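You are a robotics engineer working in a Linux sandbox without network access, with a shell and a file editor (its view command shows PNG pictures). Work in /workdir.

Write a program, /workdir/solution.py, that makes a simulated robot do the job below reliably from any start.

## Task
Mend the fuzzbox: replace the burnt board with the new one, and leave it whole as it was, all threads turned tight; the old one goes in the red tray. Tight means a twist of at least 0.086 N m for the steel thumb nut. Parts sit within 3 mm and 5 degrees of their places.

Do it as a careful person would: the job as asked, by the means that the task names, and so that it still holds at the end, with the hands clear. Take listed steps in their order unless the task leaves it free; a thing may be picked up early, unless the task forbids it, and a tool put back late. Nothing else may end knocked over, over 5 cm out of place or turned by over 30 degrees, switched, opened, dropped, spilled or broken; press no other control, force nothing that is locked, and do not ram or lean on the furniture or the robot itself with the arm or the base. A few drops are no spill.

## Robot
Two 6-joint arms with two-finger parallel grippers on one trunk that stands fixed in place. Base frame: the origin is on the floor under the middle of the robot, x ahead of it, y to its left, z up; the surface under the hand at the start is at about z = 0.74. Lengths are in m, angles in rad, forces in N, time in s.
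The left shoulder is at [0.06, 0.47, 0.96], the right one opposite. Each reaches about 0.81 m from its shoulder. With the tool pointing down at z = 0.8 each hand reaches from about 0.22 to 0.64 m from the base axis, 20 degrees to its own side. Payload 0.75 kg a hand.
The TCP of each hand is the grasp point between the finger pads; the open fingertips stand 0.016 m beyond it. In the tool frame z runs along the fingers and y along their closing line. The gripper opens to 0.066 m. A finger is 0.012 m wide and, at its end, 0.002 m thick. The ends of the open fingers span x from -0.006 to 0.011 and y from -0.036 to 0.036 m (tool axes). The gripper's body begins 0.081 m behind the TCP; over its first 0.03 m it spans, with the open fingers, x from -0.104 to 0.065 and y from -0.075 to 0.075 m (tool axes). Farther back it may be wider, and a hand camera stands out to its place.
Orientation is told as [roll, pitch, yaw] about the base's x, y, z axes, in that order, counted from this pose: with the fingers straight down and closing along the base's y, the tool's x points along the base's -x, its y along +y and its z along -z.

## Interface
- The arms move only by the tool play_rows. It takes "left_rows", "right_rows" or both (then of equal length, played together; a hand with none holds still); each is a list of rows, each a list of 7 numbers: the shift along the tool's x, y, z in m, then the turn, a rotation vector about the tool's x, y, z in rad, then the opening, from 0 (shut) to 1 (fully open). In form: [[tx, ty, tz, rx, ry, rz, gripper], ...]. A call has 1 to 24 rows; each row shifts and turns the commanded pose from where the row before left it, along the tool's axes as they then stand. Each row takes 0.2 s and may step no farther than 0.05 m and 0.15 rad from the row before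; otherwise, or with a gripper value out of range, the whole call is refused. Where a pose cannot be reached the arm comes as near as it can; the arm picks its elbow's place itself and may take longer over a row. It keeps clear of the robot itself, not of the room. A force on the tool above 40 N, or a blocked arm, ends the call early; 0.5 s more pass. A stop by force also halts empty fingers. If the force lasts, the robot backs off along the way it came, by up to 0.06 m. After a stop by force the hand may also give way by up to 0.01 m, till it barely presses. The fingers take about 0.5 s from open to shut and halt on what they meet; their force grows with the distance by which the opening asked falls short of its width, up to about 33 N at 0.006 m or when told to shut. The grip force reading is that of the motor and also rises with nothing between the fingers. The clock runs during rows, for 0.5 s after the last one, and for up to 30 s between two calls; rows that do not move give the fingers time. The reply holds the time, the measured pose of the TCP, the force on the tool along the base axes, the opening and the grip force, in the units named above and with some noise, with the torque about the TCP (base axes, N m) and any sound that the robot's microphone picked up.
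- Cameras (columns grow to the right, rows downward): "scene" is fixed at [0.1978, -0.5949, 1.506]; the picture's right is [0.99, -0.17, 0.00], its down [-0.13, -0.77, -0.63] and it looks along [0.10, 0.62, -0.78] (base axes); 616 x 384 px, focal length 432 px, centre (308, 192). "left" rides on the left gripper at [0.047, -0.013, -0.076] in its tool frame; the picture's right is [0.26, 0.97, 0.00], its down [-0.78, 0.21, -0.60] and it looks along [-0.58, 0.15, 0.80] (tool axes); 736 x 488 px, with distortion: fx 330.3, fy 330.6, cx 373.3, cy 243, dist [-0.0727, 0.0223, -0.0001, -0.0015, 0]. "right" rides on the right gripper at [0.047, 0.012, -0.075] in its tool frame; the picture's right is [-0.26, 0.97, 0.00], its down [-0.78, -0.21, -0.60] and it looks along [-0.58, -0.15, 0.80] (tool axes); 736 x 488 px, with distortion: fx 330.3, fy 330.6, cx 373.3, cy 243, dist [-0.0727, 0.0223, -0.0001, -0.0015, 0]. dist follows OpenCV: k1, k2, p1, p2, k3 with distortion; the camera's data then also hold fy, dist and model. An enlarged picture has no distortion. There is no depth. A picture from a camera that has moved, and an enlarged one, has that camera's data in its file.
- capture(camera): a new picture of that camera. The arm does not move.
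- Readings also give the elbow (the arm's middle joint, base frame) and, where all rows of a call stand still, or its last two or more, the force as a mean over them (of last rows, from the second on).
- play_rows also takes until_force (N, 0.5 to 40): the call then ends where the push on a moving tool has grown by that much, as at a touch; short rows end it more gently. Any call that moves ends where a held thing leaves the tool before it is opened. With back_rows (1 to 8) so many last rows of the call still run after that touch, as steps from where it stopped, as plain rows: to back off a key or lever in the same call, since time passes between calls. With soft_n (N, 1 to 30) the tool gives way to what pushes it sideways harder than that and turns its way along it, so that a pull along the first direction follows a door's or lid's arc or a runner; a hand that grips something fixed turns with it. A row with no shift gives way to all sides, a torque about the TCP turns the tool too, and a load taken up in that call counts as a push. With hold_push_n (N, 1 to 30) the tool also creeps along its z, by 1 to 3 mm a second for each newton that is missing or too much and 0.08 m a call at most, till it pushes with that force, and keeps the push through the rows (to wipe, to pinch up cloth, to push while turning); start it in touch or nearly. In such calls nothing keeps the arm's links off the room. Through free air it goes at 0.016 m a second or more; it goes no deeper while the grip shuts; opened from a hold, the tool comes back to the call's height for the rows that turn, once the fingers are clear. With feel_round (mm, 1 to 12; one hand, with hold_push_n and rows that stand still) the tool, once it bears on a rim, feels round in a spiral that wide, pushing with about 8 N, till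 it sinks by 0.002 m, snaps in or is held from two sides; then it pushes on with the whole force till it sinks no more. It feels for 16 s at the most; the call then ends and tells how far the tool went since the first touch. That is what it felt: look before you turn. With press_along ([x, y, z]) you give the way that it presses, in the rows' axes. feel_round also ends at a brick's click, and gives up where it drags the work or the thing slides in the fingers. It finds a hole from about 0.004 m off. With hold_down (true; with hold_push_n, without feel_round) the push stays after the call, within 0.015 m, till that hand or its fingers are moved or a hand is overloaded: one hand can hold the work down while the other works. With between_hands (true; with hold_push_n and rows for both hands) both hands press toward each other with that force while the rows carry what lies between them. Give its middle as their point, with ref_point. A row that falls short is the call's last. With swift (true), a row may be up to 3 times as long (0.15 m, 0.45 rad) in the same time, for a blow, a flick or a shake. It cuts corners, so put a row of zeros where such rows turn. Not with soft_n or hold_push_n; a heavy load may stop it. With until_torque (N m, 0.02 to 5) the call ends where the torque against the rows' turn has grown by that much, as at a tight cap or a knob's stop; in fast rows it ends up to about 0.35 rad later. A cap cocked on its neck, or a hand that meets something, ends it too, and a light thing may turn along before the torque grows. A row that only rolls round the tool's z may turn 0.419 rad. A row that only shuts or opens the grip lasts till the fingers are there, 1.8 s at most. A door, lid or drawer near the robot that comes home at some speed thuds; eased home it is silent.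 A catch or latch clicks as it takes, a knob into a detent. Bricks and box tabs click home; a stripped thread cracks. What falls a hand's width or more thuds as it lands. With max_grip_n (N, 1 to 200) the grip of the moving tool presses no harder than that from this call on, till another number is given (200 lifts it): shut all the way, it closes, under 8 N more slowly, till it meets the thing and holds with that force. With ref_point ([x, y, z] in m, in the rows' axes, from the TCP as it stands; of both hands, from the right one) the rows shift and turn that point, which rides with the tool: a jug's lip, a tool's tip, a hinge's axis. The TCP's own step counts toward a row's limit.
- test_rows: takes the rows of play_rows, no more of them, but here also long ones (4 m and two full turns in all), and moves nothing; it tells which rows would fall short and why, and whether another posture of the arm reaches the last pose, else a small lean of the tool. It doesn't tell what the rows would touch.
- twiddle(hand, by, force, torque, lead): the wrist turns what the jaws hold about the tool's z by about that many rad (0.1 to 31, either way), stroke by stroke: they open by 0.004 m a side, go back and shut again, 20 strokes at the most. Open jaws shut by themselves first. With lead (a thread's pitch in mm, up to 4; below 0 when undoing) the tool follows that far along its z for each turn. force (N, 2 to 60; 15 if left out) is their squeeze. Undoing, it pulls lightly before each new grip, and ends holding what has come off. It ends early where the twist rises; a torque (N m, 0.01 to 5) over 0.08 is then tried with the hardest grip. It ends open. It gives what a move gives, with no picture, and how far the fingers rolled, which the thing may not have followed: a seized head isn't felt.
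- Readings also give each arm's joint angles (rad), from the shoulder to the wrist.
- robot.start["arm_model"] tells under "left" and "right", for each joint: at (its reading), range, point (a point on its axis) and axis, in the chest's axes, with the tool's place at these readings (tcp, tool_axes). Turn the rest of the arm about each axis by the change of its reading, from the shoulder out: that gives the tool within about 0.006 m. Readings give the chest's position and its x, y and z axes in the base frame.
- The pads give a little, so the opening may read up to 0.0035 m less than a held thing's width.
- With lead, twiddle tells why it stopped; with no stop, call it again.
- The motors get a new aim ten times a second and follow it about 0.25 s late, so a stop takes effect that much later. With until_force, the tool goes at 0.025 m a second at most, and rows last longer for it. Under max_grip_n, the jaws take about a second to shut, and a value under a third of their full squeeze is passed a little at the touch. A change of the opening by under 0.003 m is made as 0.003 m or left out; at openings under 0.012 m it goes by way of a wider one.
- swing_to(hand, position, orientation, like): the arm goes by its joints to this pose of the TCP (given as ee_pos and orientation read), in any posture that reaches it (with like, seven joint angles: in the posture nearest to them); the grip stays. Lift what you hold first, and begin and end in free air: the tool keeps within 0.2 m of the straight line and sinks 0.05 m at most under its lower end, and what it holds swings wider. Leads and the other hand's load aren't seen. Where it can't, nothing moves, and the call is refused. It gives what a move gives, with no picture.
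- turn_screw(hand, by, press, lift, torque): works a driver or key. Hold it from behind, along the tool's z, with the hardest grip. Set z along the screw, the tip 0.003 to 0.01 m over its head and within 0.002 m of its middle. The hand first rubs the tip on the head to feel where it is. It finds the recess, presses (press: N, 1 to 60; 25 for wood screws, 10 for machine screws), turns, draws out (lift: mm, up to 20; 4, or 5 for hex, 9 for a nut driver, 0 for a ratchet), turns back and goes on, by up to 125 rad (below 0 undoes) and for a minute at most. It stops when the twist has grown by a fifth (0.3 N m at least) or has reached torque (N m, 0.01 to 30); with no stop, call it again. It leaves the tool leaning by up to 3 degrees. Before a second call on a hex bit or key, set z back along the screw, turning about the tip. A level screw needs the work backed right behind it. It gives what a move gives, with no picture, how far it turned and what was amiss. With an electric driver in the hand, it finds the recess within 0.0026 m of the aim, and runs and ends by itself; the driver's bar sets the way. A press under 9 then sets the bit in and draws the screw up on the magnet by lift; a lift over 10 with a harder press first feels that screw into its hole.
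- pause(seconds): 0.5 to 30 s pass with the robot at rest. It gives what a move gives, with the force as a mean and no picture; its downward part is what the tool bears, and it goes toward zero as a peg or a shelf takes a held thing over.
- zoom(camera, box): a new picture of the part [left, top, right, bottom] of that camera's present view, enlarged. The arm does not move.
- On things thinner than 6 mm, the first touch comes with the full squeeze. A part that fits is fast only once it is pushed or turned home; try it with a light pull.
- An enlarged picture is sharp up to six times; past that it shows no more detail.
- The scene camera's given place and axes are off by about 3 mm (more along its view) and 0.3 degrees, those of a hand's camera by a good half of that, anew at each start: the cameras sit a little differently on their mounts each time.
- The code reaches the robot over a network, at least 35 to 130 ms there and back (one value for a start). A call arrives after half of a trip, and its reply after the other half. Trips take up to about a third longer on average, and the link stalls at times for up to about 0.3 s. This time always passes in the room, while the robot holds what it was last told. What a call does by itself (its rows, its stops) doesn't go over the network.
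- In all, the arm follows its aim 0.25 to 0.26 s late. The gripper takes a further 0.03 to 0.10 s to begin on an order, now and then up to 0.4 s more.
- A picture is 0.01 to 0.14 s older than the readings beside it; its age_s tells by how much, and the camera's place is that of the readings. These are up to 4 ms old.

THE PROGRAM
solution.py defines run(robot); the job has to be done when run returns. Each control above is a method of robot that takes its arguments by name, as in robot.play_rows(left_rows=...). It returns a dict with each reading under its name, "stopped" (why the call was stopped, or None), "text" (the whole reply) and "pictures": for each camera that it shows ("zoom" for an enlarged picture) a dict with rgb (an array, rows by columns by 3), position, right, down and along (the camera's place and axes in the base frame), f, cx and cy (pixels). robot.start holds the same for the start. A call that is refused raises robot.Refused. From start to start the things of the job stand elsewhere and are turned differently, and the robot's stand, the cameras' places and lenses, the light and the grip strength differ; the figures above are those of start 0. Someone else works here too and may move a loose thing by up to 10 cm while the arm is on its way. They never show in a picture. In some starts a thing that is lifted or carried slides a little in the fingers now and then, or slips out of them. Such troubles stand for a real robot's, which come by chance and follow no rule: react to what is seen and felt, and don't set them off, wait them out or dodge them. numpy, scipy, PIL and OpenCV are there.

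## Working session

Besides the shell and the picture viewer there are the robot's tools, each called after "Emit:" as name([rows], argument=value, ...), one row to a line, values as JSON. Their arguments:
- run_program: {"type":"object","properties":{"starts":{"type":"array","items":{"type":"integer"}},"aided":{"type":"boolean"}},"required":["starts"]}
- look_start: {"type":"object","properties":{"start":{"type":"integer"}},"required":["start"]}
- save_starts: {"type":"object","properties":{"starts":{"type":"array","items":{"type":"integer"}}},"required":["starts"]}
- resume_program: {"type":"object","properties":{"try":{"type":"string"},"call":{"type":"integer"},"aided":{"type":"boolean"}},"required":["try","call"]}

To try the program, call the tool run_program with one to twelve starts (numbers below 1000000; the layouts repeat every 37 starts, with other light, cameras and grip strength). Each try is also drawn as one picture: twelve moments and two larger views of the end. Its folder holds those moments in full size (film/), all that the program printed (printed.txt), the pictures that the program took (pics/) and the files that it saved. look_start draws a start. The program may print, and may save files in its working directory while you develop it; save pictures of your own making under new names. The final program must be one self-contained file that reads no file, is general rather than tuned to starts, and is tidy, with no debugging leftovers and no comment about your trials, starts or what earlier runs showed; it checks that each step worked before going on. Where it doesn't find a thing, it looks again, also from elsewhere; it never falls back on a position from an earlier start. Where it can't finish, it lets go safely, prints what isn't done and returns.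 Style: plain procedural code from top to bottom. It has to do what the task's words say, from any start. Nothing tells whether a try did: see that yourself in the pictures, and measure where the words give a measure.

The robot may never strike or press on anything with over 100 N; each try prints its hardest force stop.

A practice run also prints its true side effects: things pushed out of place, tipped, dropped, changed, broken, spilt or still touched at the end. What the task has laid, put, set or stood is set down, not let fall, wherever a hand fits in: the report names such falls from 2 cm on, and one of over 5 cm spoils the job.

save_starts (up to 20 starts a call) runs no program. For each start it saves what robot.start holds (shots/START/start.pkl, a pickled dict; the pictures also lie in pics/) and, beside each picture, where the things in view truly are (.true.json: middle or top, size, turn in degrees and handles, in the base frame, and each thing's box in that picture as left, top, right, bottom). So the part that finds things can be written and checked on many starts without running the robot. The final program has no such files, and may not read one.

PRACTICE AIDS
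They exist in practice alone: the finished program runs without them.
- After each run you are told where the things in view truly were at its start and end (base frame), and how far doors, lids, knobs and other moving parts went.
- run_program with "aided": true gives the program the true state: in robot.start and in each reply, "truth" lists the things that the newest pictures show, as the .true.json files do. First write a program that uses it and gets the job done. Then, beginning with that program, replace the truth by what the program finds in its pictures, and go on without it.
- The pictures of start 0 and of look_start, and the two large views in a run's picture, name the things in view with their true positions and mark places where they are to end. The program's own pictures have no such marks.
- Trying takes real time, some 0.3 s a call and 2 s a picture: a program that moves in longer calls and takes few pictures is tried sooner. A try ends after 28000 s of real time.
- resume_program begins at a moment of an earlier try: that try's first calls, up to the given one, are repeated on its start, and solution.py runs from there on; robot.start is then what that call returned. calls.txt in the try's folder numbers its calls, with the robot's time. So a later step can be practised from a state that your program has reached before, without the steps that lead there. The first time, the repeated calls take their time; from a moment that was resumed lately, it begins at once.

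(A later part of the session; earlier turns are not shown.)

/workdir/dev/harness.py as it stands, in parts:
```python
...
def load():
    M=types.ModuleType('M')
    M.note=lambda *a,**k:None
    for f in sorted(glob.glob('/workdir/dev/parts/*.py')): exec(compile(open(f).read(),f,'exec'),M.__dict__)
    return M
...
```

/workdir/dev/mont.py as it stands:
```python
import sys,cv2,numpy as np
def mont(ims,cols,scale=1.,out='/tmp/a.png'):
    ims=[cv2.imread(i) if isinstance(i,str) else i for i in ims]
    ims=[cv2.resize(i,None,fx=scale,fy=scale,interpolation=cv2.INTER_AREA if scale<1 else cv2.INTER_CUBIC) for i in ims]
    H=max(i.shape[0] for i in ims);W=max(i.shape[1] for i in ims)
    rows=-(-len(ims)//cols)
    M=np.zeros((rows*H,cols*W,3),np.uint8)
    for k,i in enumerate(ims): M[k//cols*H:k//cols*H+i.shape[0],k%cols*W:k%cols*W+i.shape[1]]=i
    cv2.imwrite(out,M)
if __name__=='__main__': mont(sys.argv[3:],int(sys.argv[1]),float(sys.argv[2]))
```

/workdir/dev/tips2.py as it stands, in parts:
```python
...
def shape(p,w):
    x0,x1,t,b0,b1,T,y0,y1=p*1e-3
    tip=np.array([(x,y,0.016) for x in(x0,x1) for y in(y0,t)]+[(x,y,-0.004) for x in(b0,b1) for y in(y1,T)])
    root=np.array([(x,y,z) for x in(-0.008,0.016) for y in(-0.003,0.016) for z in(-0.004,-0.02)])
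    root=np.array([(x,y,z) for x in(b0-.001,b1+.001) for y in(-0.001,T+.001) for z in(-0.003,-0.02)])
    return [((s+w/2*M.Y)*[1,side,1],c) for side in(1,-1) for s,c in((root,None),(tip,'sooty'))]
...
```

Emit:
run_program(starts=[112,113,114,115,116,117,118,119,120,121,122,123])

```text
start 112: the program ran to its end; ended at 1487 s after 969 calls; force stops 0; side effects: none; picture: runs/047_start112/film.png
truly, at the start (base frame, m): fuzzbox case middle [0.339, -0.075, 0.769], turned -105.0 degrees; fuzzbox cover middle [0.339, -0.075, 0.793], turned -105.0 degrees; new board middle [0.336, 0.152, 0.756], turned -120.0 degrees; steel thumb nut middle [0.34, -0.016, 0.789], turned -105.0 degrees; steel thumb nut middle [0.311, -0.126, 0.789], turned -105.0 degrees; cream pedal knob middle [0.382, -0.061, 0.793], turned -105.0 degrees; cream pedal knob middle [0.37, -0.107, 0.793], turned -105.0 degrees; red tray top [0.323, -0.363, 0.744], turned -94.0 degrees; red tray middle [0.323, -0.363, 0.752], turned -94.0 degrees; blue spares tray middle [0.336, 0.152, 0.746], turned -120.0 degrees; fuzzbox leaflet middle [0.614, -0.067, 0.873], turned -84.0 degrees
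truly, at the end (base frame, m): fuzzbox case middle [0.334, -0.077, 0.769], turned -103.0 degrees; fuzzbox cover middle [0.334, -0.077, 0.793], turned -103.0 degrees; steel thumb nut middle [0.333, -0.018, 0.789], turned 62.0 degrees; steel thumb nut middle [0.308, -0.129, 0.789], turned 52.0 degrees; cream pedal knob middle [0.376, -0.062, 0.793], turned -94.0 degrees; cream pedal knob middle [0.366, -0.108, 0.793], turned -105.0 degrees; burnt board middle [0.325, -0.365, 0.756], turned 176.0 degrees; red tray top [0.323, -0.363, 0.744], turned -94.0 degrees; red tray middle [0.323, -0.363, 0.752], turned -94.0 degrees; blue spares tray middle [0.336, 0.152, 0.746], turned -120.0 degrees; yellow patch lead middle [0.641, -0.41, 0.748]; yellow plug middle [0.621, -0.516, 0.751], turned 0.0 degrees
The fuzzbox is mended.

start 113: the program ran to its end; ended at 1515 s after 1024 calls; force stops 0; side effects: none; picture: runs/047_start113/film.png
truly, at the start (base frame, m): fuzzbox case middle [0.444, -0.02, 0.769], turned -105.0 degrees; fuzzbox cover middle [0.444, -0.02, 0.793], turned -105.0 degrees; new board middle [0.366, 0.285, 0.756], turned -127.0 degrees; steel thumb nut middle [0.445, 0.039, 0.789], turned -105.0 degrees; steel thumb nut middle [0.416, -0.071, 0.789], turned -105.0 degrees; cream pedal knob middle [0.487, -0.007, 0.793], turned -105.0 degrees; cream pedal knob middle [0.475, -0.053, 0.793], turned -105.0 degrees; red tray top [0.493, -0.293, 0.744], turned -116.0 degrees; red tray middle [0.493, -0.293, 0.752], turned -116.0 degrees; fuzzbox leaflet middle [0.692, -0.022, 0.873], turned -91.0 degrees; blue spares tray middle [0.366, 0.285, 0.746], turned -127.0 degrees
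truly, at the end (base frame, m): fuzzbox case middle [0.441, -0.023, 0.769], turned -104.0 degrees; fuzzbox cover middle [0.441, -0.023, 0.793], turned -104.0 degrees; steel thumb nut middle [0.441, 0.036, 0.789], turned 88.0 degrees; steel thumb nut middle [0.414, -0.075, 0.789], turned 68.0 degrees; cream pedal knob middle [0.484, -0.009, 0.793], turned -106.0 degrees; cream pedal knob middle [0.472, -0.055, 0.793], turned -108.0 degrees; burnt board middle [0.493, -0.294, 0.756], turned -115.0 degrees; red tray top [0.493, -0.293, 0.744], turned -116.0 degrees; blue spares tray middle [0.366, 0.285, 0.746], turned -127.0 degrees; red tray middle [0.493, -0.293, 0.752], turned -116.0 degrees
The fuzzbox is mended.

start 114: the program ran to its end; ended at 1661 s after 1077 calls; force stops 0; side effects: none; picture: runs/047_start114/film.png
truly, at the start (base frame, m): fuzzbox case middle [0.367, 0.067, 0.769], turned -103.0 degrees; fuzzbox cover middle [0.367, 0.067, 0.793], turned -103.0 degrees; new board middle [0.383, 0.364, 0.756], turned -109.0 degrees; steel thumb nut middle [0.366, 0.126, 0.789], turned -103.0 degrees; steel thumb nut middle [0.34, 0.015, 0.789], turned -103.0 degrees; cream pedal knob middle [0.409, 0.082, 0.793], turned -103.0 degrees; cream pedal knob middle [0.398, 0.035, 0.793], turned -103.0 degrees; red tray top [0.326, -0.176, 0.744], turned -59.0 degrees; blue spares tray middle [0.383, 0.364, 0.746], turned -109.0 degrees; red tray middle [0.326, -0.176, 0.752], turned -59.0 degrees; fuzzbox leaflet middle [0.647, 0.099, 0.873], turned -94.0 degrees
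truly, at the end (base frame, m): fuzzbox case middle [0.362, 0.069, 0.769], turned -102.0 degrees; fuzzbox cover middle [0.363, 0.069, 0.793], turned -102.0 degrees; steel thumb nut middle [0.361, 0.128, 0.789], turned 70.0 degrees; steel thumb nut middle [0.336, 0.016, 0.789], turned 59.0 degrees; cream pedal knob middle [0.405, 0.084, 0.793], turned -106.0 degrees; cream pedal knob middle [0.394, 0.037, 0.793], turned -93.0 degrees; burnt board middle [0.327, -0.177, 0.756], turned -150.0 degrees; red tray top [0.326, -0.176, 0.744], turned -59.0 degrees; blue spares tray middle [0.383, 0.364, 0.746], turned -109.0 degrees; red tray middle [0.326, -0.176, 0.752], turned -59.0 degrees; yellow plug middle [0.671, -0.366, 0.751], turned 0.0 degrees
Trouble: the left hand was stopped: stopped in row 17 (left hand): the held thing left the tool; the commanded pose is now the measured one
Trouble: the cover was not found
Trouble: the cover is no longer where it was
The fuzzbox is mended.

start 115: the program ran to its end; ended at 793 s after 544 calls; force stops 0; side effects: none; picture: runs/047_start115/film.png
truly, at the start (base frame, m): fuzzbox case middle [0.355, 0.114, 0.769], turned -72.0 degrees; fuzzbox cover middle [0.355, 0.114, 0.793], turned -72.0 degrees; new board middle [0.402, 0.413, 0.756], turned -66.0 degrees; steel thumb nut middle [0.324, 0.164, 0.789], turned -72.0 degrees; steel thumb nut middle [0.36, 0.055, 0.789], turned -72.0 degrees; cream pedal knob middle [0.384, 0.149, 0.793], turned -72.0 degrees; cream pedal knob middle [0.399, 0.103, 0.793], turned -72.0 degrees; red tray top [0.39, -0.202, 0.744], turned -91.0 degrees; red tray middle [0.39, -0.202, 0.752], turned -91.0 degrees; blue spares tray middle [0.402, 0.413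, 0.746], turned -66.0 degrees; fuzzbox leaflet middle [0.618, 0.123, 0.873], turned -94.0 degrees; yellow patch lead middle [0.641, -0.21, 0.748]; yellow plug middle [0.621, -0.316, 0.751], turned 0.0 degrees; black cable mat middle [0.68, -0.235, 0.742], turned -90.0 degrees
truly, at the end (base frame, m): fuzzbox case middle [0.377, 0.049, 0.769], turned -98.0 degrees; fuzzbox cover middle [0.248, 0.072, 0.753], turned -99.0 degrees; new board middle [0.402, 0.413, 0.756], turned -66.0 degrees; steel thumb nut middle [0.538, 0.43, 0.746], turned 153.0 degrees; steel thumb nut middle [0.281, -0.09, 0.746], turned 126.0 degrees; cream pedal knob middle [0.435, 0.189, 0.748], turned -81.0 degrees; cream pedal knob middle [0.47, 0.277, 0.748], turned -48.0 degrees; burnt board middle [0.357, 0.052, 0.759], turned -98.0 degrees; red tray top [0.39, -0.202, 0.744], turned -91.0 degrees; blue spares tray middle [0.402, 0.413, 0.746], turned -66.0 degrees; red tray middle [0.39, -0.202, 0.752], turned -91.0 degrees; yellow plug middle [0.621, -0.316, 0.751], turned 0.0 degrees; red patch lead middle [0.642, 0.48, 0.748]; yellow plug middle [0.661, -0.316, 0.751], turned 0.0 degrees; fuzzbox leaflet middle [0.618, 0.123, 0.873], turned -94.0 degrees; yellow patch lead middle [0.641, -0.21, 0.748]
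Trouble: the left hand was stopped: stopped in row 5 (left hand): the held thing left the tool; the commanded pose is now the measured one
Trouble: the fingers missed the cover
Trouble: the fingers missed the cover
Trouble: the fingers missed the cover
Not done: lift off the cover
Not done: pull out the burnt board
Not done: put the burnt board in the red tray
Not done: plug in the new board
Not done: put the cover back on
Not done: put the left nut back on
Not done: tighten the left nut
Not done: put the right nut back on
Not done: tighten the right nut
Not done: push the left knob back on
Not done: push the right knob back on
Not done: put the fuzzbox back in its place

start 116: the program ran to its end; ended at 1397 s after 941 calls; force stops 0; side effects: none; picture: runs/047_start116/film.png
truly, at the start (base frame, m): fuzzbox case middle [0.42, -0.045, 0.769], turned -90.0 degrees; fuzzbox cover middle [0.42, -0.045, 0.793], turned -90.0 degrees; new board middle [0.327, 0.264, 0.756], turned -101.0 degrees; steel thumb nut middle [0.406, 0.012, 0.789], turned -90.0 degrees; steel thumb nut middle [0.406, -0.102, 0.789], turned -90.0 degrees; cream pedal knob middle [0.458, -0.021, 0.793], turned -90.0 degrees; cream pedal knob middle [0.458, -0.069, 0.793], turned -90.0 degrees; red tray top [0.375, -0.354, 0.744], turned -87.0 degrees; blue spares tray middle [0.327, 0.264, 0.746], turned -101.0 degrees; red tray middle [0.375, -0.354, 0.752], turned -87.0 degrees; fuzzbox leaflet middle [0.662, -0.011, 0.873], turned -92.0 degrees
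truly, at the end (base frame, m): fuzzbox case middle [0.416, -0.046, 0.769], turned -89.0 degrees; fuzzbox cover middle [0.416, -0.047, 0.793], turned -89.0 degrees; steel thumb nut middle [0.401, 0.011, 0.789], turned 80.0 degrees; steel thumb nut middle [0.403, -0.103, 0.789], turned 108.0 degrees; cream pedal knob middle [0.454, -0.021, 0.793], turned -83.0 degrees; cream pedal knob middle [0.455, -0.069, 0.793], turned -93.0 degrees; burnt board middle [0.375, -0.353, 0.756], turned -177.0 degrees; red tray top [0.375, -0.354, 0.744], turned -87.0 degrees; red tray middle [0.375, -0.354, 0.752], turned -87.0 degrees; blue spares tray middle [0.327, 0.264, 0.746], turned -101.0 degrees; yellow plug middle [0.671, -0.466, 0.751], turned 0.0 degrees
The fuzzbox is mended.

start 117: the program ran to its end; ended at 1506 s after 968 calls; force stops 0; side effects: none; picture: runs/047_start117/film.png
truly, at the start (base frame, m): fuzzbox case middle [0.471, -0.04, 0.769], turned -73.0 degrees; fuzzbox cover middle [0.471, -0.04, 0.793], turned -73.0 degrees; new board middle [0.388, 0.227, 0.756], turned -104.0 degrees; steel thumb nut middle [0.441, 0.011, 0.789], turned -73.0 degrees; steel thumb nut middle [0.474, -0.098, 0.789], turned -73.0 degrees; cream pedal knob middle [0.5, -0.006, 0.793], turned -73.0 degrees; cream pedal knob middle [0.514, -0.052, 0.793], turned -73.0 degrees; red tray top [0.392, -0.266, 0.744], turned -96.0 degrees; red tray middle [0.392, -0.266, 0.752], turned -96.0 degrees; blue spares tray middle [0.388, 0.227, 0.746], turned -104.0 degrees; fuzzbox leaflet middle [0.684, -0.02, 0.873], turned -90.0 degrees
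truly, at the end (base frame, m): fuzzbox case middle [0.466, -0.04, 0.769], turned -73.0 degrees; fuzzbox cover middle [0.466, -0.04, 0.793], turned -73.0 degrees; steel thumb nut middle [0.436, 0.011, 0.789], turned 84.0 degrees; cream pedal knob middle [0.496, -0.006, 0.793], turned -76.0 degrees; burnt board middle [0.391, -0.265, 0.756], turned 174.0 degrees; red tray top [0.392, -0.266, 0.744], turned -96.0 degrees; red tray middle [0.392, -0.266, 0.752], turned -96.0 degrees; blue spares tray middle [0.388, 0.227, 0.746], turned -104.0 degrees
The fuzzbox is mended.

start 118: the program ran to its end; ended at 1130 s after 758 calls; force stops 0; side effects: fuzz nut0 on the floor; picture: runs/047_start118/film.png
truly, at the start (base frame, m): fuzzbox case middle [0.432, 0.033, 0.769], turned -120.0 degrees; fuzzbox cover middle [0.432, 0.033, 0.793], turned -120.0 degrees; new board middle [0.419, 0.271, 0.756], turned -74.0 degrees; steel thumb nut middle [0.448, 0.089, 0.789], turned -120.0 degrees; steel thumb nut middle [0.391, -0.01, 0.789], turned -120.0 degrees; cream pedal knob middle [0.477, 0.035, 0.793], turned -120.0 degrees; cream pedal knob middle [0.453, -0.007, 0.793], turned -120.0 degrees; red tray top [0.476, -0.246, 0.744], turned -73.0 degrees; blue spares tray middle [0.419, 0.271, 0.746], turned -74.0 degrees; red tray middle [0.476, -0.246, 0.752], turned -73.0 degrees; fuzzbox leaflet middle [0.687, 0.049, 0.873], turned -91.0 degrees
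truly, at the end (base frame, m): fuzzbox case middle [0.41, 0.036, 0.769], turned -108.0 degrees; fuzzbox cover middle [0.411, 0.036, 0.793], turned -108.0 degrees; steel thumb nut middle [0.102, 0.67, 0.01], turned 103.0 degrees; steel thumb nut middle [0.339, -0.237, 0.746], turned 79.0 degrees; cream pedal knob middle [0.306, 0.229, 0.748], turned -81.0 degrees; cream pedal knob middle [0.344, -0.16, 0.748], turned -91.0 degrees; burnt board middle [0.479, -0.25, 0.756], turned -163.0 degrees; red tray top [0.476, -0.246, 0.744], turned -73.0 degrees; blue spares tray middle [0.419, 0.271, 0.746], turned -74.0 degrees; red tray middle [0.476, -0.246, 0.752], turned -73.0 degrees
Trouble: the left hand was stopped: stopped in row 5 (left hand): the held thing left the tool; the commanded pose is now the measured one
Trouble: the left nut was not found
Trouble: the left nut was not found
Trouble: the left nut was not found
Not done: put the left nut back on
Not done: tighten the left nut
Not done: put the right nut back on
Not done: tighten the right nut
Not done: push the left knob back on
Not done: push the right knob back on
Not done: put the fuzzbox back in its place

start 119: the program ran to its end; ended at 1378 s after 887 calls; force stops 0; side effects: none; picture: runs/047_start119/film.png
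truly, at the start (base frame, m): fuzzbox case middle [0.41, 0.042, 0.769], turned -94.0 degrees; fuzzbox cover middle [0.41, 0.042, 0.793], turned -94.0 degrees; new board middle [0.49, 0.33, 0.756], turned -61.0 degrees; steel thumb nut middle [0.4, 0.1, 0.789], turned -94.0 degrees; steel thumb nut middle [0.391, -0.014, 0.789], turned -94.0 degrees; cream pedal knob middle [0.449, 0.063, 0.793], turned -94.0 degrees; cream pedal knob middle [0.446, 0.015, 0.793], turned -94.0 degrees; red tray top [0.503, -0.265, 0.744], turned -81.0 degrees; red tray middle [0.503, -0.265, 0.752], turned -81.0 degrees; blue spares tray middle [0.49, 0.33, 0.746], turned -61.0 degrees
truly, at the end (base frame, m): fuzzbox case middle [0.402, 0.048, 0.769], turned -93.0 degrees; fuzzbox cover middle [0.402, 0.048, 0.793], turned -93.0 degrees; steel thumb nut middle [0.391, 0.105, 0.789], turned 99.0 degrees; steel thumb nut middle [0.386, -0.008, 0.789], turned 92.0 degrees; cream pedal knob middle [0.441, 0.07, 0.793], turned -83.0 degrees; cream pedal knob middle [0.439, 0.022, 0.793], turned -82.0 degrees; burnt board middle [0.504, -0.268, 0.756], turned -171.0 degrees; red tray top [0.503, -0.265, 0.744], turned -81.0 degrees; blue spares tray middle [0.49, 0.33, 0.746], turned -61.0 degrees; red tray middle [0.503, -0.265, 0.752], turned -81.0 degrees
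The fuzzbox is mended.

start 120: the program ran to its end; ended at 1579 s after 1014 calls; force stops 0; side effects: none; picture: runs/047_start120/film.png
truly, at the start (base frame, m): fuzzbox case middle [0.326, 0.006, 0.769], turned -75.0 degrees; fuzzbox cover middle [0.326, 0.006, 0.793], turned -75.0 degrees; new board middle [0.278, 0.297, 0.756], turned -106.0 degrees; steel thumb nut middle [0.298, 0.057, 0.789], turned -75.0 degrees; steel thumb nut middle [0.327, -0.053, 0.789], turned -75.0 degrees; cream pedal knob middle [0.357, 0.039, 0.793], turned -75.0 degrees; cream pedal knob middle [0.369, -0.008, 0.793], turned -75.0 degrees; red tray top [0.34, -0.292, 0.744], turned -68.0 degrees; red tray middle [0.34, -0.292, 0.752], turned -68.0 degrees; blue spares tray middle [0.278, 0.297, 0.746], turned -106.0 degrees; fuzzbox leaflet middle [0.584, 0.034, 0.873], turned -90.0 degrees
truly, at the end (base frame, m): fuzzbox case middle [0.327, 0.01, 0.769], turned -78.0 degrees; fuzzbox cover middle [0.327, 0.009, 0.793], turned -78.0 degrees; steel thumb nut middle [0.301, 0.062, 0.789], turned 70.0 degrees; steel thumb nut middle [0.325, -0.049, 0.789], turned 86.0 degrees; cream pedal knob middle [0.359, 0.041, 0.793], turned -74.0 degrees; cream pedal knob middle [0.369, -0.006, 0.793], turned -82.0 degrees; burnt board middle [0.341, -0.293, 0.756], turned -158.0 degrees; red tray top [0.34, -0.292, 0.744], turned -68.0 degrees; blue spares tray middle [0.278, 0.297, 0.746], turned -106.0 degrees; red tray middle [0.34, -0.292, 0.752], turned -68.0 degrees; yellow plug middle [0.621, -0.416, 0.751], turned 0.0 degrees; red plug middle [0.621, 0.486, 0.751], turned 0.0 degrees; red patch lead middle [0.642, 0.38, 0.748]; yellow patch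 lead middle [0.641, -0.31, 0.748]; yellow plug middle [0.661, -0.416, 0.751], turned 0.0 degrees; red plug middle [0.661, 0.486, 0.751], turned 0.0 degrees
Trouble: the left nut is no longer where it was
The fuzzbox is mended.

start 121: the program ran to its end; ended at 1371 s after 908 calls; force stops 0; side effects: none; picture: runs/047_start121/film.png
truly, at the start (base frame, m): fuzzbox case middle [0.384, -0.001, 0.769], turned -97.0 degrees; fuzzbox cover middle [0.384, -0.001, 0.793], turned -97.0 degrees; new board middle [0.311, 0.288, 0.756], turned -122.0 degrees; steel thumb nut middle [0.378, 0.057, 0.789], turned -97.0 degrees; steel thumb nut middle [0.363, -0.056, 0.789], turned -97.0 degrees; cream pedal knob middle [0.425, 0.018, 0.793], turned -97.0 degrees; cream pedal knob middle [0.419, -0.03, 0.793], turned -97.0 degrees; red tray top [0.266, -0.239, 0.744], turned -82.0 degrees; red tray middle [0.266, -0.239, 0.752], turned -82.0 degrees; blue spares tray middle [0.311, 0.288, 0.746], turned -122.0 degrees; fuzzbox leaflet middle [0.614, 0.04, 0.873], turned -99.0 degrees; yellow patch lead middle [0.641, -0.31, 0.748]; yellow plug middle [0.621, -0.416, 0.751], turned 0.0 degrees; black cable mat middle [0.68, -0.335, 0.742], turned -90.0 degrees
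truly, at the end (base frame, m): fuzzbox case middle [0.377, -0.001, 0.769], turned -97.0 degrees; fuzzbox cover middle [0.377, -0.001, 0.793], turned -98.0 degrees; steel thumb nut middle [0.371, 0.058, 0.789], turned 72.0 degrees; steel thumb nut middle [0.356, -0.055, 0.789], turned 69.0 degrees; cream pedal knob middle [0.418, 0.018, 0.793], turned -89.0 degrees; cream pedal knob middle [0.412, -0.029, 0.793], turned -101.0 degrees; burnt board middle [0.265, -0.242, 0.756], turned -171.0 degrees; red tray top [0.266, -0.239, 0.744], turned -82.0 degrees; blue spares tray middle [0.311, 0.288, 0.746], turned -122.0 degrees; red tray middle [0.266, -0.239, 0.752], turned -82.0 degrees; yellow plug middle [0.621, -0.416, 0.751], turned 0.0 degrees; red plug middle [0.621, 0.486, 0.751], turned 0.0 degrees; yellow patch lead middle [0.641, -0.31, 0.748]; red patch lead middle [0.642, 0.38, 0.748]; yellow plug middle [0.661, -0.416, 0.751], turned 0.0 degrees; red plug middle [0.661, 0.486, 0.751], turned 0.0 degrees
Trouble: the left knob is no longer where it was
The fuzzbox is mended.

start 122: the program ran to its end; ended at 1442 s after 963 calls; force stops 0; side effects: none; picture: runs/047_start122/film.png
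truly, at the start (base frame, m): fuzzbox case middle [0.346, 0.042, 0.769], turned -67.0 degrees; fuzzbox cover middle [0.346, 0.042, 0.793], turned -67.0 degrees; new board middle [0.386, 0.328, 0.756], turned -67.0 degrees; steel thumb nut middle [0.31, 0.089, 0.789], turned -67.0 degrees; steel thumb nut middle [0.355, -0.015, 0.789], turned -67.0 degrees; cream pedal knob middle [0.371, 0.079, 0.793], turned -67.0 degrees; cream pedal knob middle [0.39, 0.035, 0.793], turned -67.0 degrees; red tray top [0.273, -0.167, 0.744], turned -104.0 degrees; red tray middle [0.273, -0.167, 0.752], turned -104.0 degrees; blue spares tray middle [0.386, 0.328, 0.746], turned -67.0 degrees; fuzzbox leaflet middle [0.621, 0.096, 0.873], turned -92.0 degrees; yellow patch lead middle [0.641, -0.26, 0.748]
truly, at the end (base frame, m): fuzzbox case middle [0.345, 0.046, 0.769], turned -69.0 degrees; fuzzbox cover middle [0.346, 0.046, 0.793], turned -70.0 degrees; steel thumb nut middle [0.312, 0.095, 0.789], turned 101.0 degrees; steel thumb nut middle [0.352, -0.012, 0.789], turned 90.0 degrees; cream pedal knob middle [0.373, 0.082, 0.793], turned -60.0 degrees; cream pedal knob middle [0.389, 0.037, 0.793], turned -67.0 degrees; burnt board middle [0.278, -0.147, 0.756], turned -104.0 degrees; red tray top [0.273, -0.167, 0.744], turned -104.0 degrees; blue spares tray middle [0.386, 0.328, 0.746], turned -67.0 degrees; red tray middle [0.273, -0.167, 0.752], turned -104.0 degrees; yellow plug middle [0.621, -0.366, 0.751], turned 0.0 degrees; red patch lead middle [0.642, 0.43, 0.748]; yellow plug middle [0.661, -0.366, 0.751], turned 0.0 degrees; yellow patch lead middle [0.641, -0.26, 0.748]; red plug middle [0.621, 0.536, 0.751], turned 0.0 degrees; black cable mat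 middle [0.68, -0.285, 0.742], turned -90.0 degrees
The fuzzbox is mended.

start 123: the program ran to its end; ended at 1517 s after 975 calls; force stops 0; side effects: none; picture: runs/047_start123/film.png
truly, at the start (base frame, m): fuzzbox case middle [0.444, 0.118, 0.769], turned -98.0 degrees; fuzzbox cover middle [0.444, 0.118, 0.793], turned -98.0 degrees; new board middle [0.454, 0.408, 0.756], turned -84.0 degrees; steel thumb nut middle [0.438, 0.176, 0.789], turned -98.0 degrees; steel thumb nut middle [0.423, 0.063, 0.789], turned -98.0 degrees; cream pedal knob middle [0.485, 0.136, 0.793], turned -98.0 degrees; cream pedal knob middle [0.479, 0.089, 0.793], turned -98.0 degrees; red tray top [0.489, -0.123, 0.744], turned -53.0 degrees; blue spares tray middle [0.454, 0.408, 0.746], turned -84.0 degrees; red tray middle [0.489, -0.123, 0.752], turned -53.0 degrees; fuzzbox leaflet middle [0.71, 0.14, 0.873], turned -84.0 degrees
truly, at the end (base frame, m): fuzzbox case middle [0.44, 0.12, 0.769], turned -97.0 degrees; fuzzbox cover middle [0.44, 0.12, 0.793], turned -97.0 degrees; steel thumb nut middle [0.433, 0.178, 0.789], turned 79.0 degrees; steel thumb nut middle [0.419, 0.065, 0.789], turned 52.0 degrees; cream pedal knob middle [0.481, 0.138, 0.793], turned -100.0 degrees; cream pedal knob middle [0.474, 0.091, 0.793], turned -101.0 degrees; burnt board middle [0.492, -0.125, 0.756], turned -143.0 degrees; red tray top [0.489, -0.123, 0.744], turned -53.0 degrees; blue spares tray middle [0.454, 0.408, 0.746], turned -84.0 degrees; red tray middle [0.489, -0.123, 0.752], turned -53.0 degrees
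The fuzzbox is mended.
```

```bash
cd /workdir/runs; cp ../solution.py ../dev/final_047.py; for s in 114 115 118; do echo "## $s"; grep -n -i "left the tool\|thud" 047_start$s/calls.txt | cut -c1-260 | head -5; done; head -5 047_start115/calls.txt | cut -c1-250; ls 047_start115 047_start115/film
```

```text
## 114
## 115
## 118
1 2.0 s swing_to
2 4.6 s play_rows
3 5.6 s pause
4 5.7 s capture
5 10.1 s play_rows
047_start115:
calls.txt
film
film.png
pics
printed.txt
solution.py

047_start115/film:
00_0s.png
01_34s.png
02_59s.png
03_99s.png
04_145s.png
05_184s.png
06_260s.png
07_326s.png
08_453s.png
09_625s.png
10_695s.png
11_793s.png
```

View /workdir/runs/047_start115/film.png

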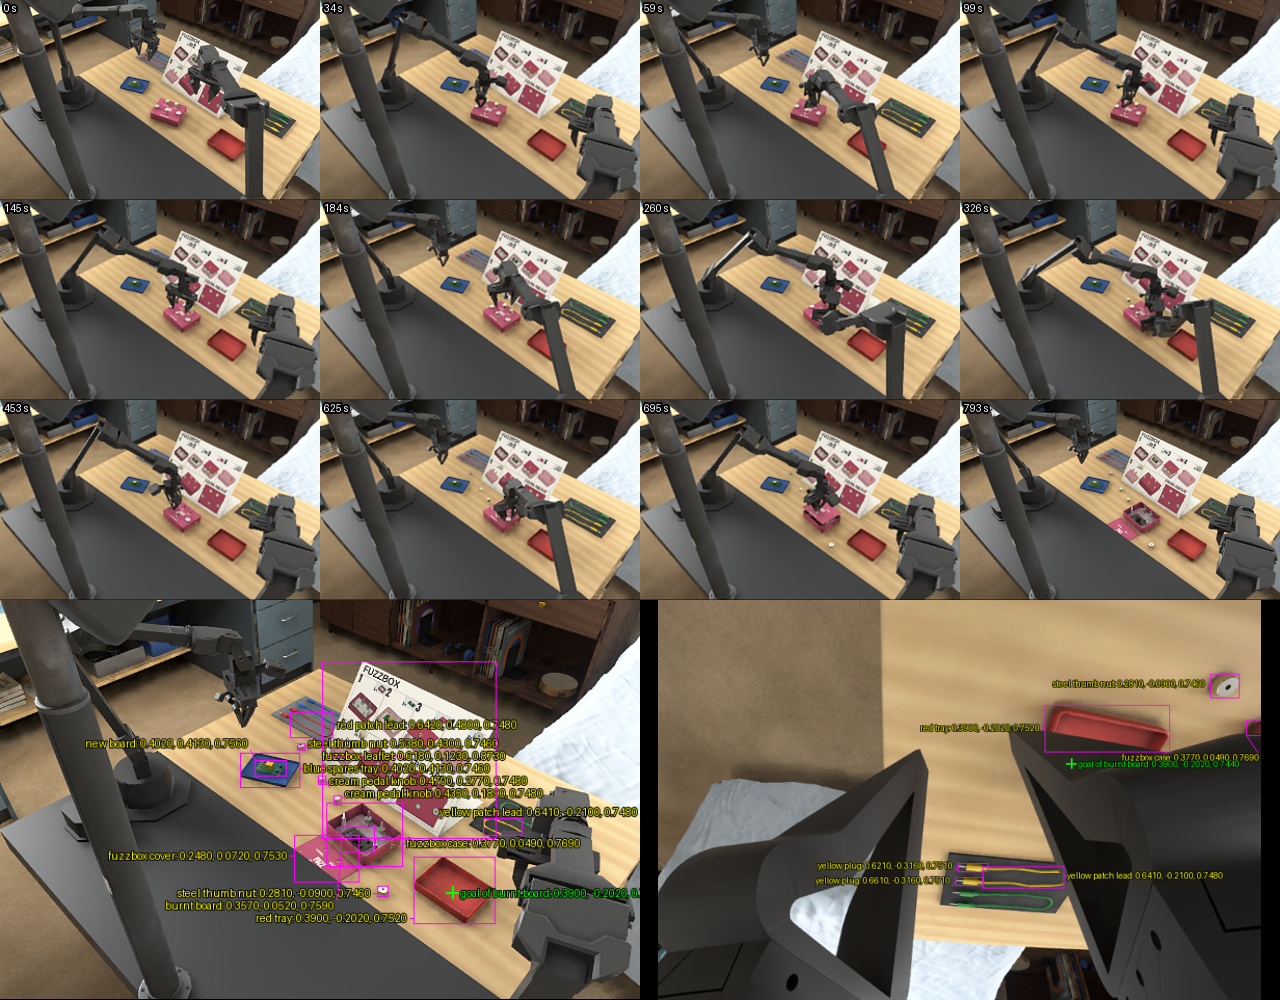

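```bash
cd /workdir/runs; awk '$1>=470' 047_start115/calls.txt | awk '{printf "%s:%s:%s ",$1,$2,substr($4,1,4)}'; echo; ls 047_start115/pics/*.png | tail -22 | xargs -n1 basename | tr '\n' ' '; cat > ../dev/pm.py <<'E'
"""pm.py run cols scale first last : montage of the program's own pictures"""
import sys,glob,os,cv2;sys.path.insert(0,'/workdir/dev')
from mont import mont
d=sorted(glob.glob('/workdir/runs/'+sys.argv[1]+'*'))[-1];ims=[]
for f in sorted(glob.glob(d+'/pics/*.png'),key=lambda f:int(os.path.basename(f).split('_')[0])):
    n=int(os.path.basename(f).split('_')[0])
    if int(sys.argv[4])<=n<=int(sys.argv[5]):
        im=cv2.resize(cv2.imread(f),(736,488));cv2.putText(im,os.path.basename(f),(5,25),0,.8,(0,255,255),2);ims.append(im)
mont(ims,int(sys.argv[2]),float(sys.argv[3]));print(len(ims))
E
```

```text
470:681.9:paus 471:682.0:capt 472:684.8:play 473:685.9:paus 474:686.0:capt 475:687.2:play 476:688.6:play 477:689.8:play 478:690.8:play 479:691.8:play 480:695.4:play 481:697.5:play 482:698.4:play 483:699.1:play 484:700.1:play 485:701.9:play 486:703.5:swin 487:704.3:swin 488:707.7:play 489:708.8:paus 490:708.9:capt 491:712.0:play 492:713.1:paus 493:713.2:capt 494:716.1:play 495:717.2:paus 496:717.3:capt 497:720.4:play 498:721.5:paus 499:721.5:capt 500:727.0:play 501:728.1:paus 502:728.2:capt 503:729.5:play 504:730.9:play 505:732.1:play 506:733.1:play 507:734.1:play 508:735.1:play 509:735.9:play 510:737.8:play 511:739.1:play 512:741.7:swin 513:745.6:play 514:746.6:paus 515:746.7:capt 516:752.2:play 517:753.3:paus 518:753.4:capt 519:754.7:play 520:756.1:play 521:757.3:play 522:758.3:play 523:759.3:play 524:760.3:play 525:761.3:play 526:763.1:play 527:764.5:play 528:767.0:swin 529:770.9:play 530:772.0:paus 531:772.0:capt 532:777.5:play 533:778.6:paus 534:778.7:capt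 535:780.0:play 536:781.4:play 537:782.6:play 538:783.6:play 539:784.7:play 540:785.8:play 541:786.8:play 542:788.6:play 543:790.0:play 544:792.5:swin 
437_right.png 447_right.png 458_right.png 468_right.png 479_right.png 487_right.png 495_right.png 499_right.png 511_left.png 514_left.png 517_left.png 520_left.png 523_left.png 540_left.png 543_left.png 546_left.png 549_left.png 552_left.png 566_left.png 569_left.png 583_left.png 586_left.png 
```

```bash
cd /workdir/dev; python3 pm.py 047_start115 3 0.6 520 570
```

```text
9
```

View /tmp/a.png

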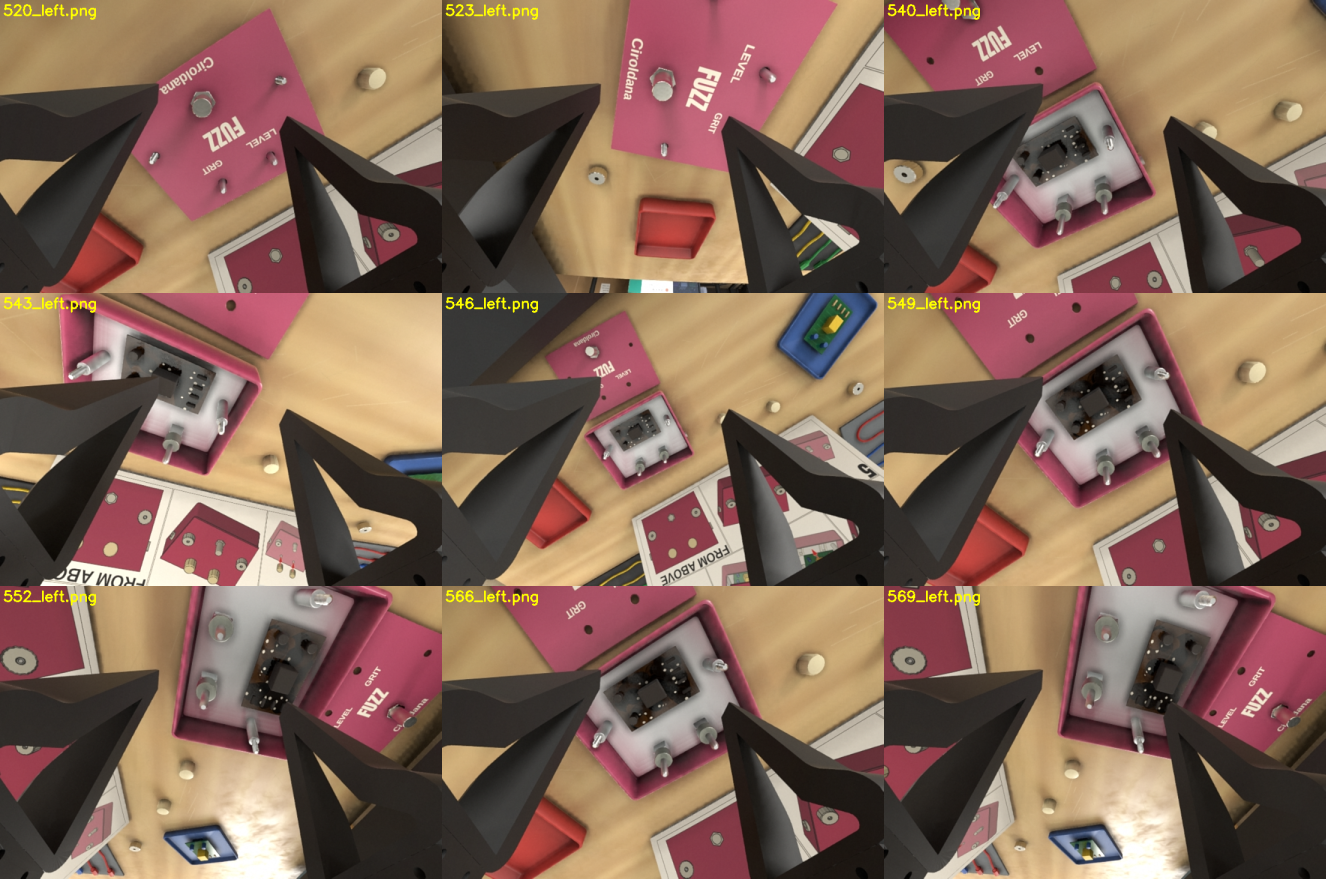

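```bash
cd /workdir/dev; python3 - <<'E'
import cv2,numpy as np,glob
a=cv2.imread('/workdir/runs/047_start115/film/10_695s.png');print(a.shape)
h,w=a.shape[:2]
ims=[cv2.resize(a[int(h*.25):int(h*.8),int(w*.35):int(w*.8)],(740,560))]
for f in sorted(glob.glob('/workdir/runs/047_start115/film/11*')): 
    a=cv2.imread(f);ims.append(cv2.resize(a[int(h*.25):int(h*.8),int(w*.35):int(w*.8)],(740,560)))
cv2.imwrite('/tmp/b.png',np.hstack(ims))
E
ls ../runs/047_start118/pics/*.png | xargs -n1 basename | sort -n | tail -50 | tr '\n' ' '
```

```text
(400, 640, 3)
595_right.png 598_right.png 603_left.png 606_left.png 610_left.png 613_left.png 622_left.png 625_right.png 635_left.png 638_right.png 649_left.png 652_right.png 670_left.png 673_left.png 676_left.png 680_left.png 689_left.png 692_right.png 704_left.png 707_left.png 724_left.png 727_left.png 730_left.png 733_left.png 736_left.png 739_left.png 742_left.png 746_left.png 749_left.png 752_left.png 756_left.png 759_left.png 762_left.png 765_left.png 768_left.png 772_left.png 775_left.png 778_left.png 781_left.png 784_left.png 788_left.png 791_left.png 794_left.png 797_left.png 801_left.png 804_left.png 807_left.png 810_left.png 813_left.png 816_left.png 
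```

View /tmp/b.png

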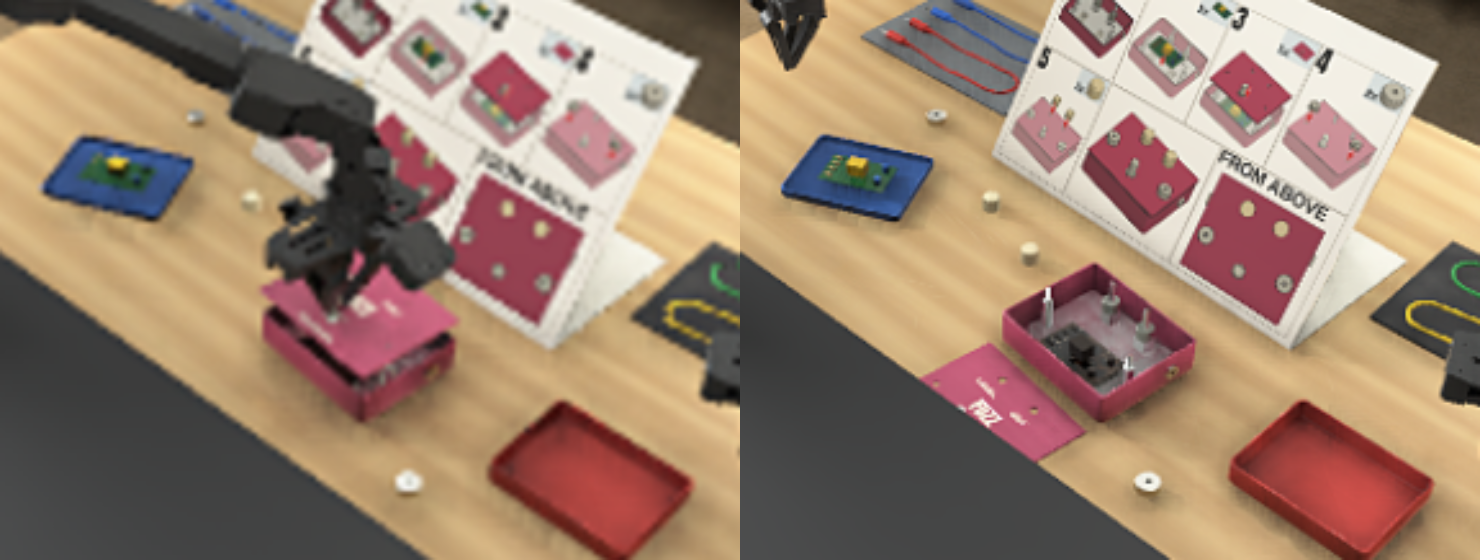

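View /workdir/runs/047_start118/film.png

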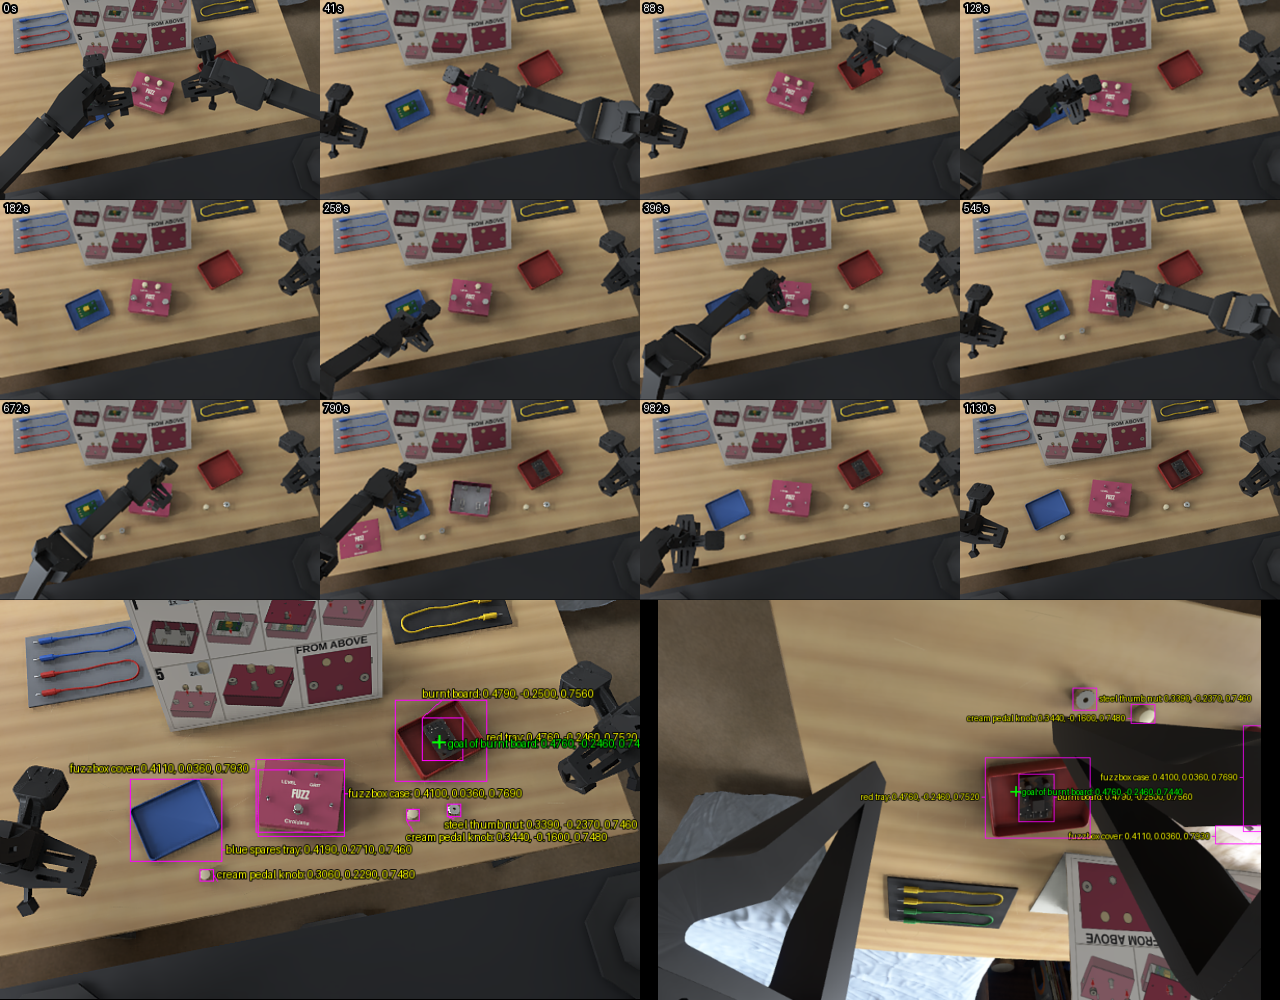

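```bash
cd /workdir/runs; n=0; for d in 0[1-4]*; do f=$d/log.txt; if [ -f $f ]; then if grep -q "left the tool\|slipped out" $f; then awk -v d=$d '/^=====/{s=$2" "$3" "$5" "$6} /left the tool|slipped out/&&/TROUBLE/{print d,"["s"]",substr($0,1,70)}' $f | head -3; echo "      -> $(tail -1 $d/printed.txt | cut -c1-80)"; fi; else grep -q "left the tool\|slipped out" $d/printed.txt 2>/dev/null && { echo $d $(grep -c "left the tool\|slipped out" $d/printed.txt) "->" $(tail -1 $d/printed.txt | cut -c1-80); }; fi; done; ls -d 0* | cut -d_ -f1 | uniq -c | awk '{printf "%s:%s ",$2,$1}'
```

```text
036_start42 [14 tighten right nut] TROUBLE tighten the right hand was stopped: stopped in row 5 (right ha
036_start42 [14 tighten right nut] TROUBLE tighten the right hand was stopped: stopped in row 18 (right h
      -> Not done: put the burnt board in the red tray
038_start27 [6 take_off_cover cover ] TROUBLE take_off_cover the left hand was stopped: stopped in row 14 (l
      -> Not done: put the fuzzbox back in its place
039_start24 [5 take_off_nut right nut] TROUBLE take_off_nut the right hand was stopped: stopped in row 7 (rig
      -> Not done: tighten the right nut
040_start73 [8 put_in_tray burnt board] TROUBLE put_in_tray the right hand was stopped: stopped in row 13 (rig
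      -> The fuzzbox is mended.
040_start76 [10 put_on cover ] TROUBLE recover the left hand was stopped: stopped in row 3 (left hand
      -> The fuzzbox is mended.
041_start108 1 -> TypeError: unsupported operand type(s) for -: 'NoneType' and 'float'
046_start27 [23 the nut ] TROUBLE recover the right hand was stopped: stopped in row 22 (right h
      -> Trouble: the right hand was stopped: stopped in row 22 (right hand): the held th
047_start114 1 -> The fuzzbox is mended.
047_start115 1 -> Not done: put the fuzzbox back in its place
047_start118 1 -> Not done: put the fuzzbox back in its place
003:1 004:1 005:1 006:1 007:4 008:1 009:1 010:1 011:1 012:1 013:1 014:1 015:1 016:1 017:1 018:1 019:1 020:1 021:1 022:1 023:1 024:1 025:1 026:1 027:1 028:1 029:4 030:6 031:1 032:1 033:3 034:2 035:6 036:12 037:6 038:12 039:9 040:12 041:12 042:6 043:1 044:1 045:8 046:8 047:12 
```

```bash
cd /workdir/dev; ls ../runs/047_start114/pics/*.png | xargs -n1 basename | sort -n | sed 's/_left.png/l/;s/_right.png/r/' | tr '\n' ' ' | cut -c 500-1100
```

```text
612l 615l 624l 627r 645l 648l 651l 654l 670l 673l 677l 680l 683l 686l 689l 692l 695l 698l 701l 704l 707l 711l 714l 717l 721l 724l 727l 730l 733l 736l 739l 742l 748l 751l 754l 757l 760l 769l 772r 785l 788l 797l 808l 811l 819l 832l 846l 855l 865l 876l 890l 910l 918l 934r 938r 947r 958r 961r 969r 980r 992r 1002r 1011r 1019r 1033r 1049r 1057r 1075l 1078l 1087l 1099l 1102l 1111l 1126l 1129l 1142l 
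```

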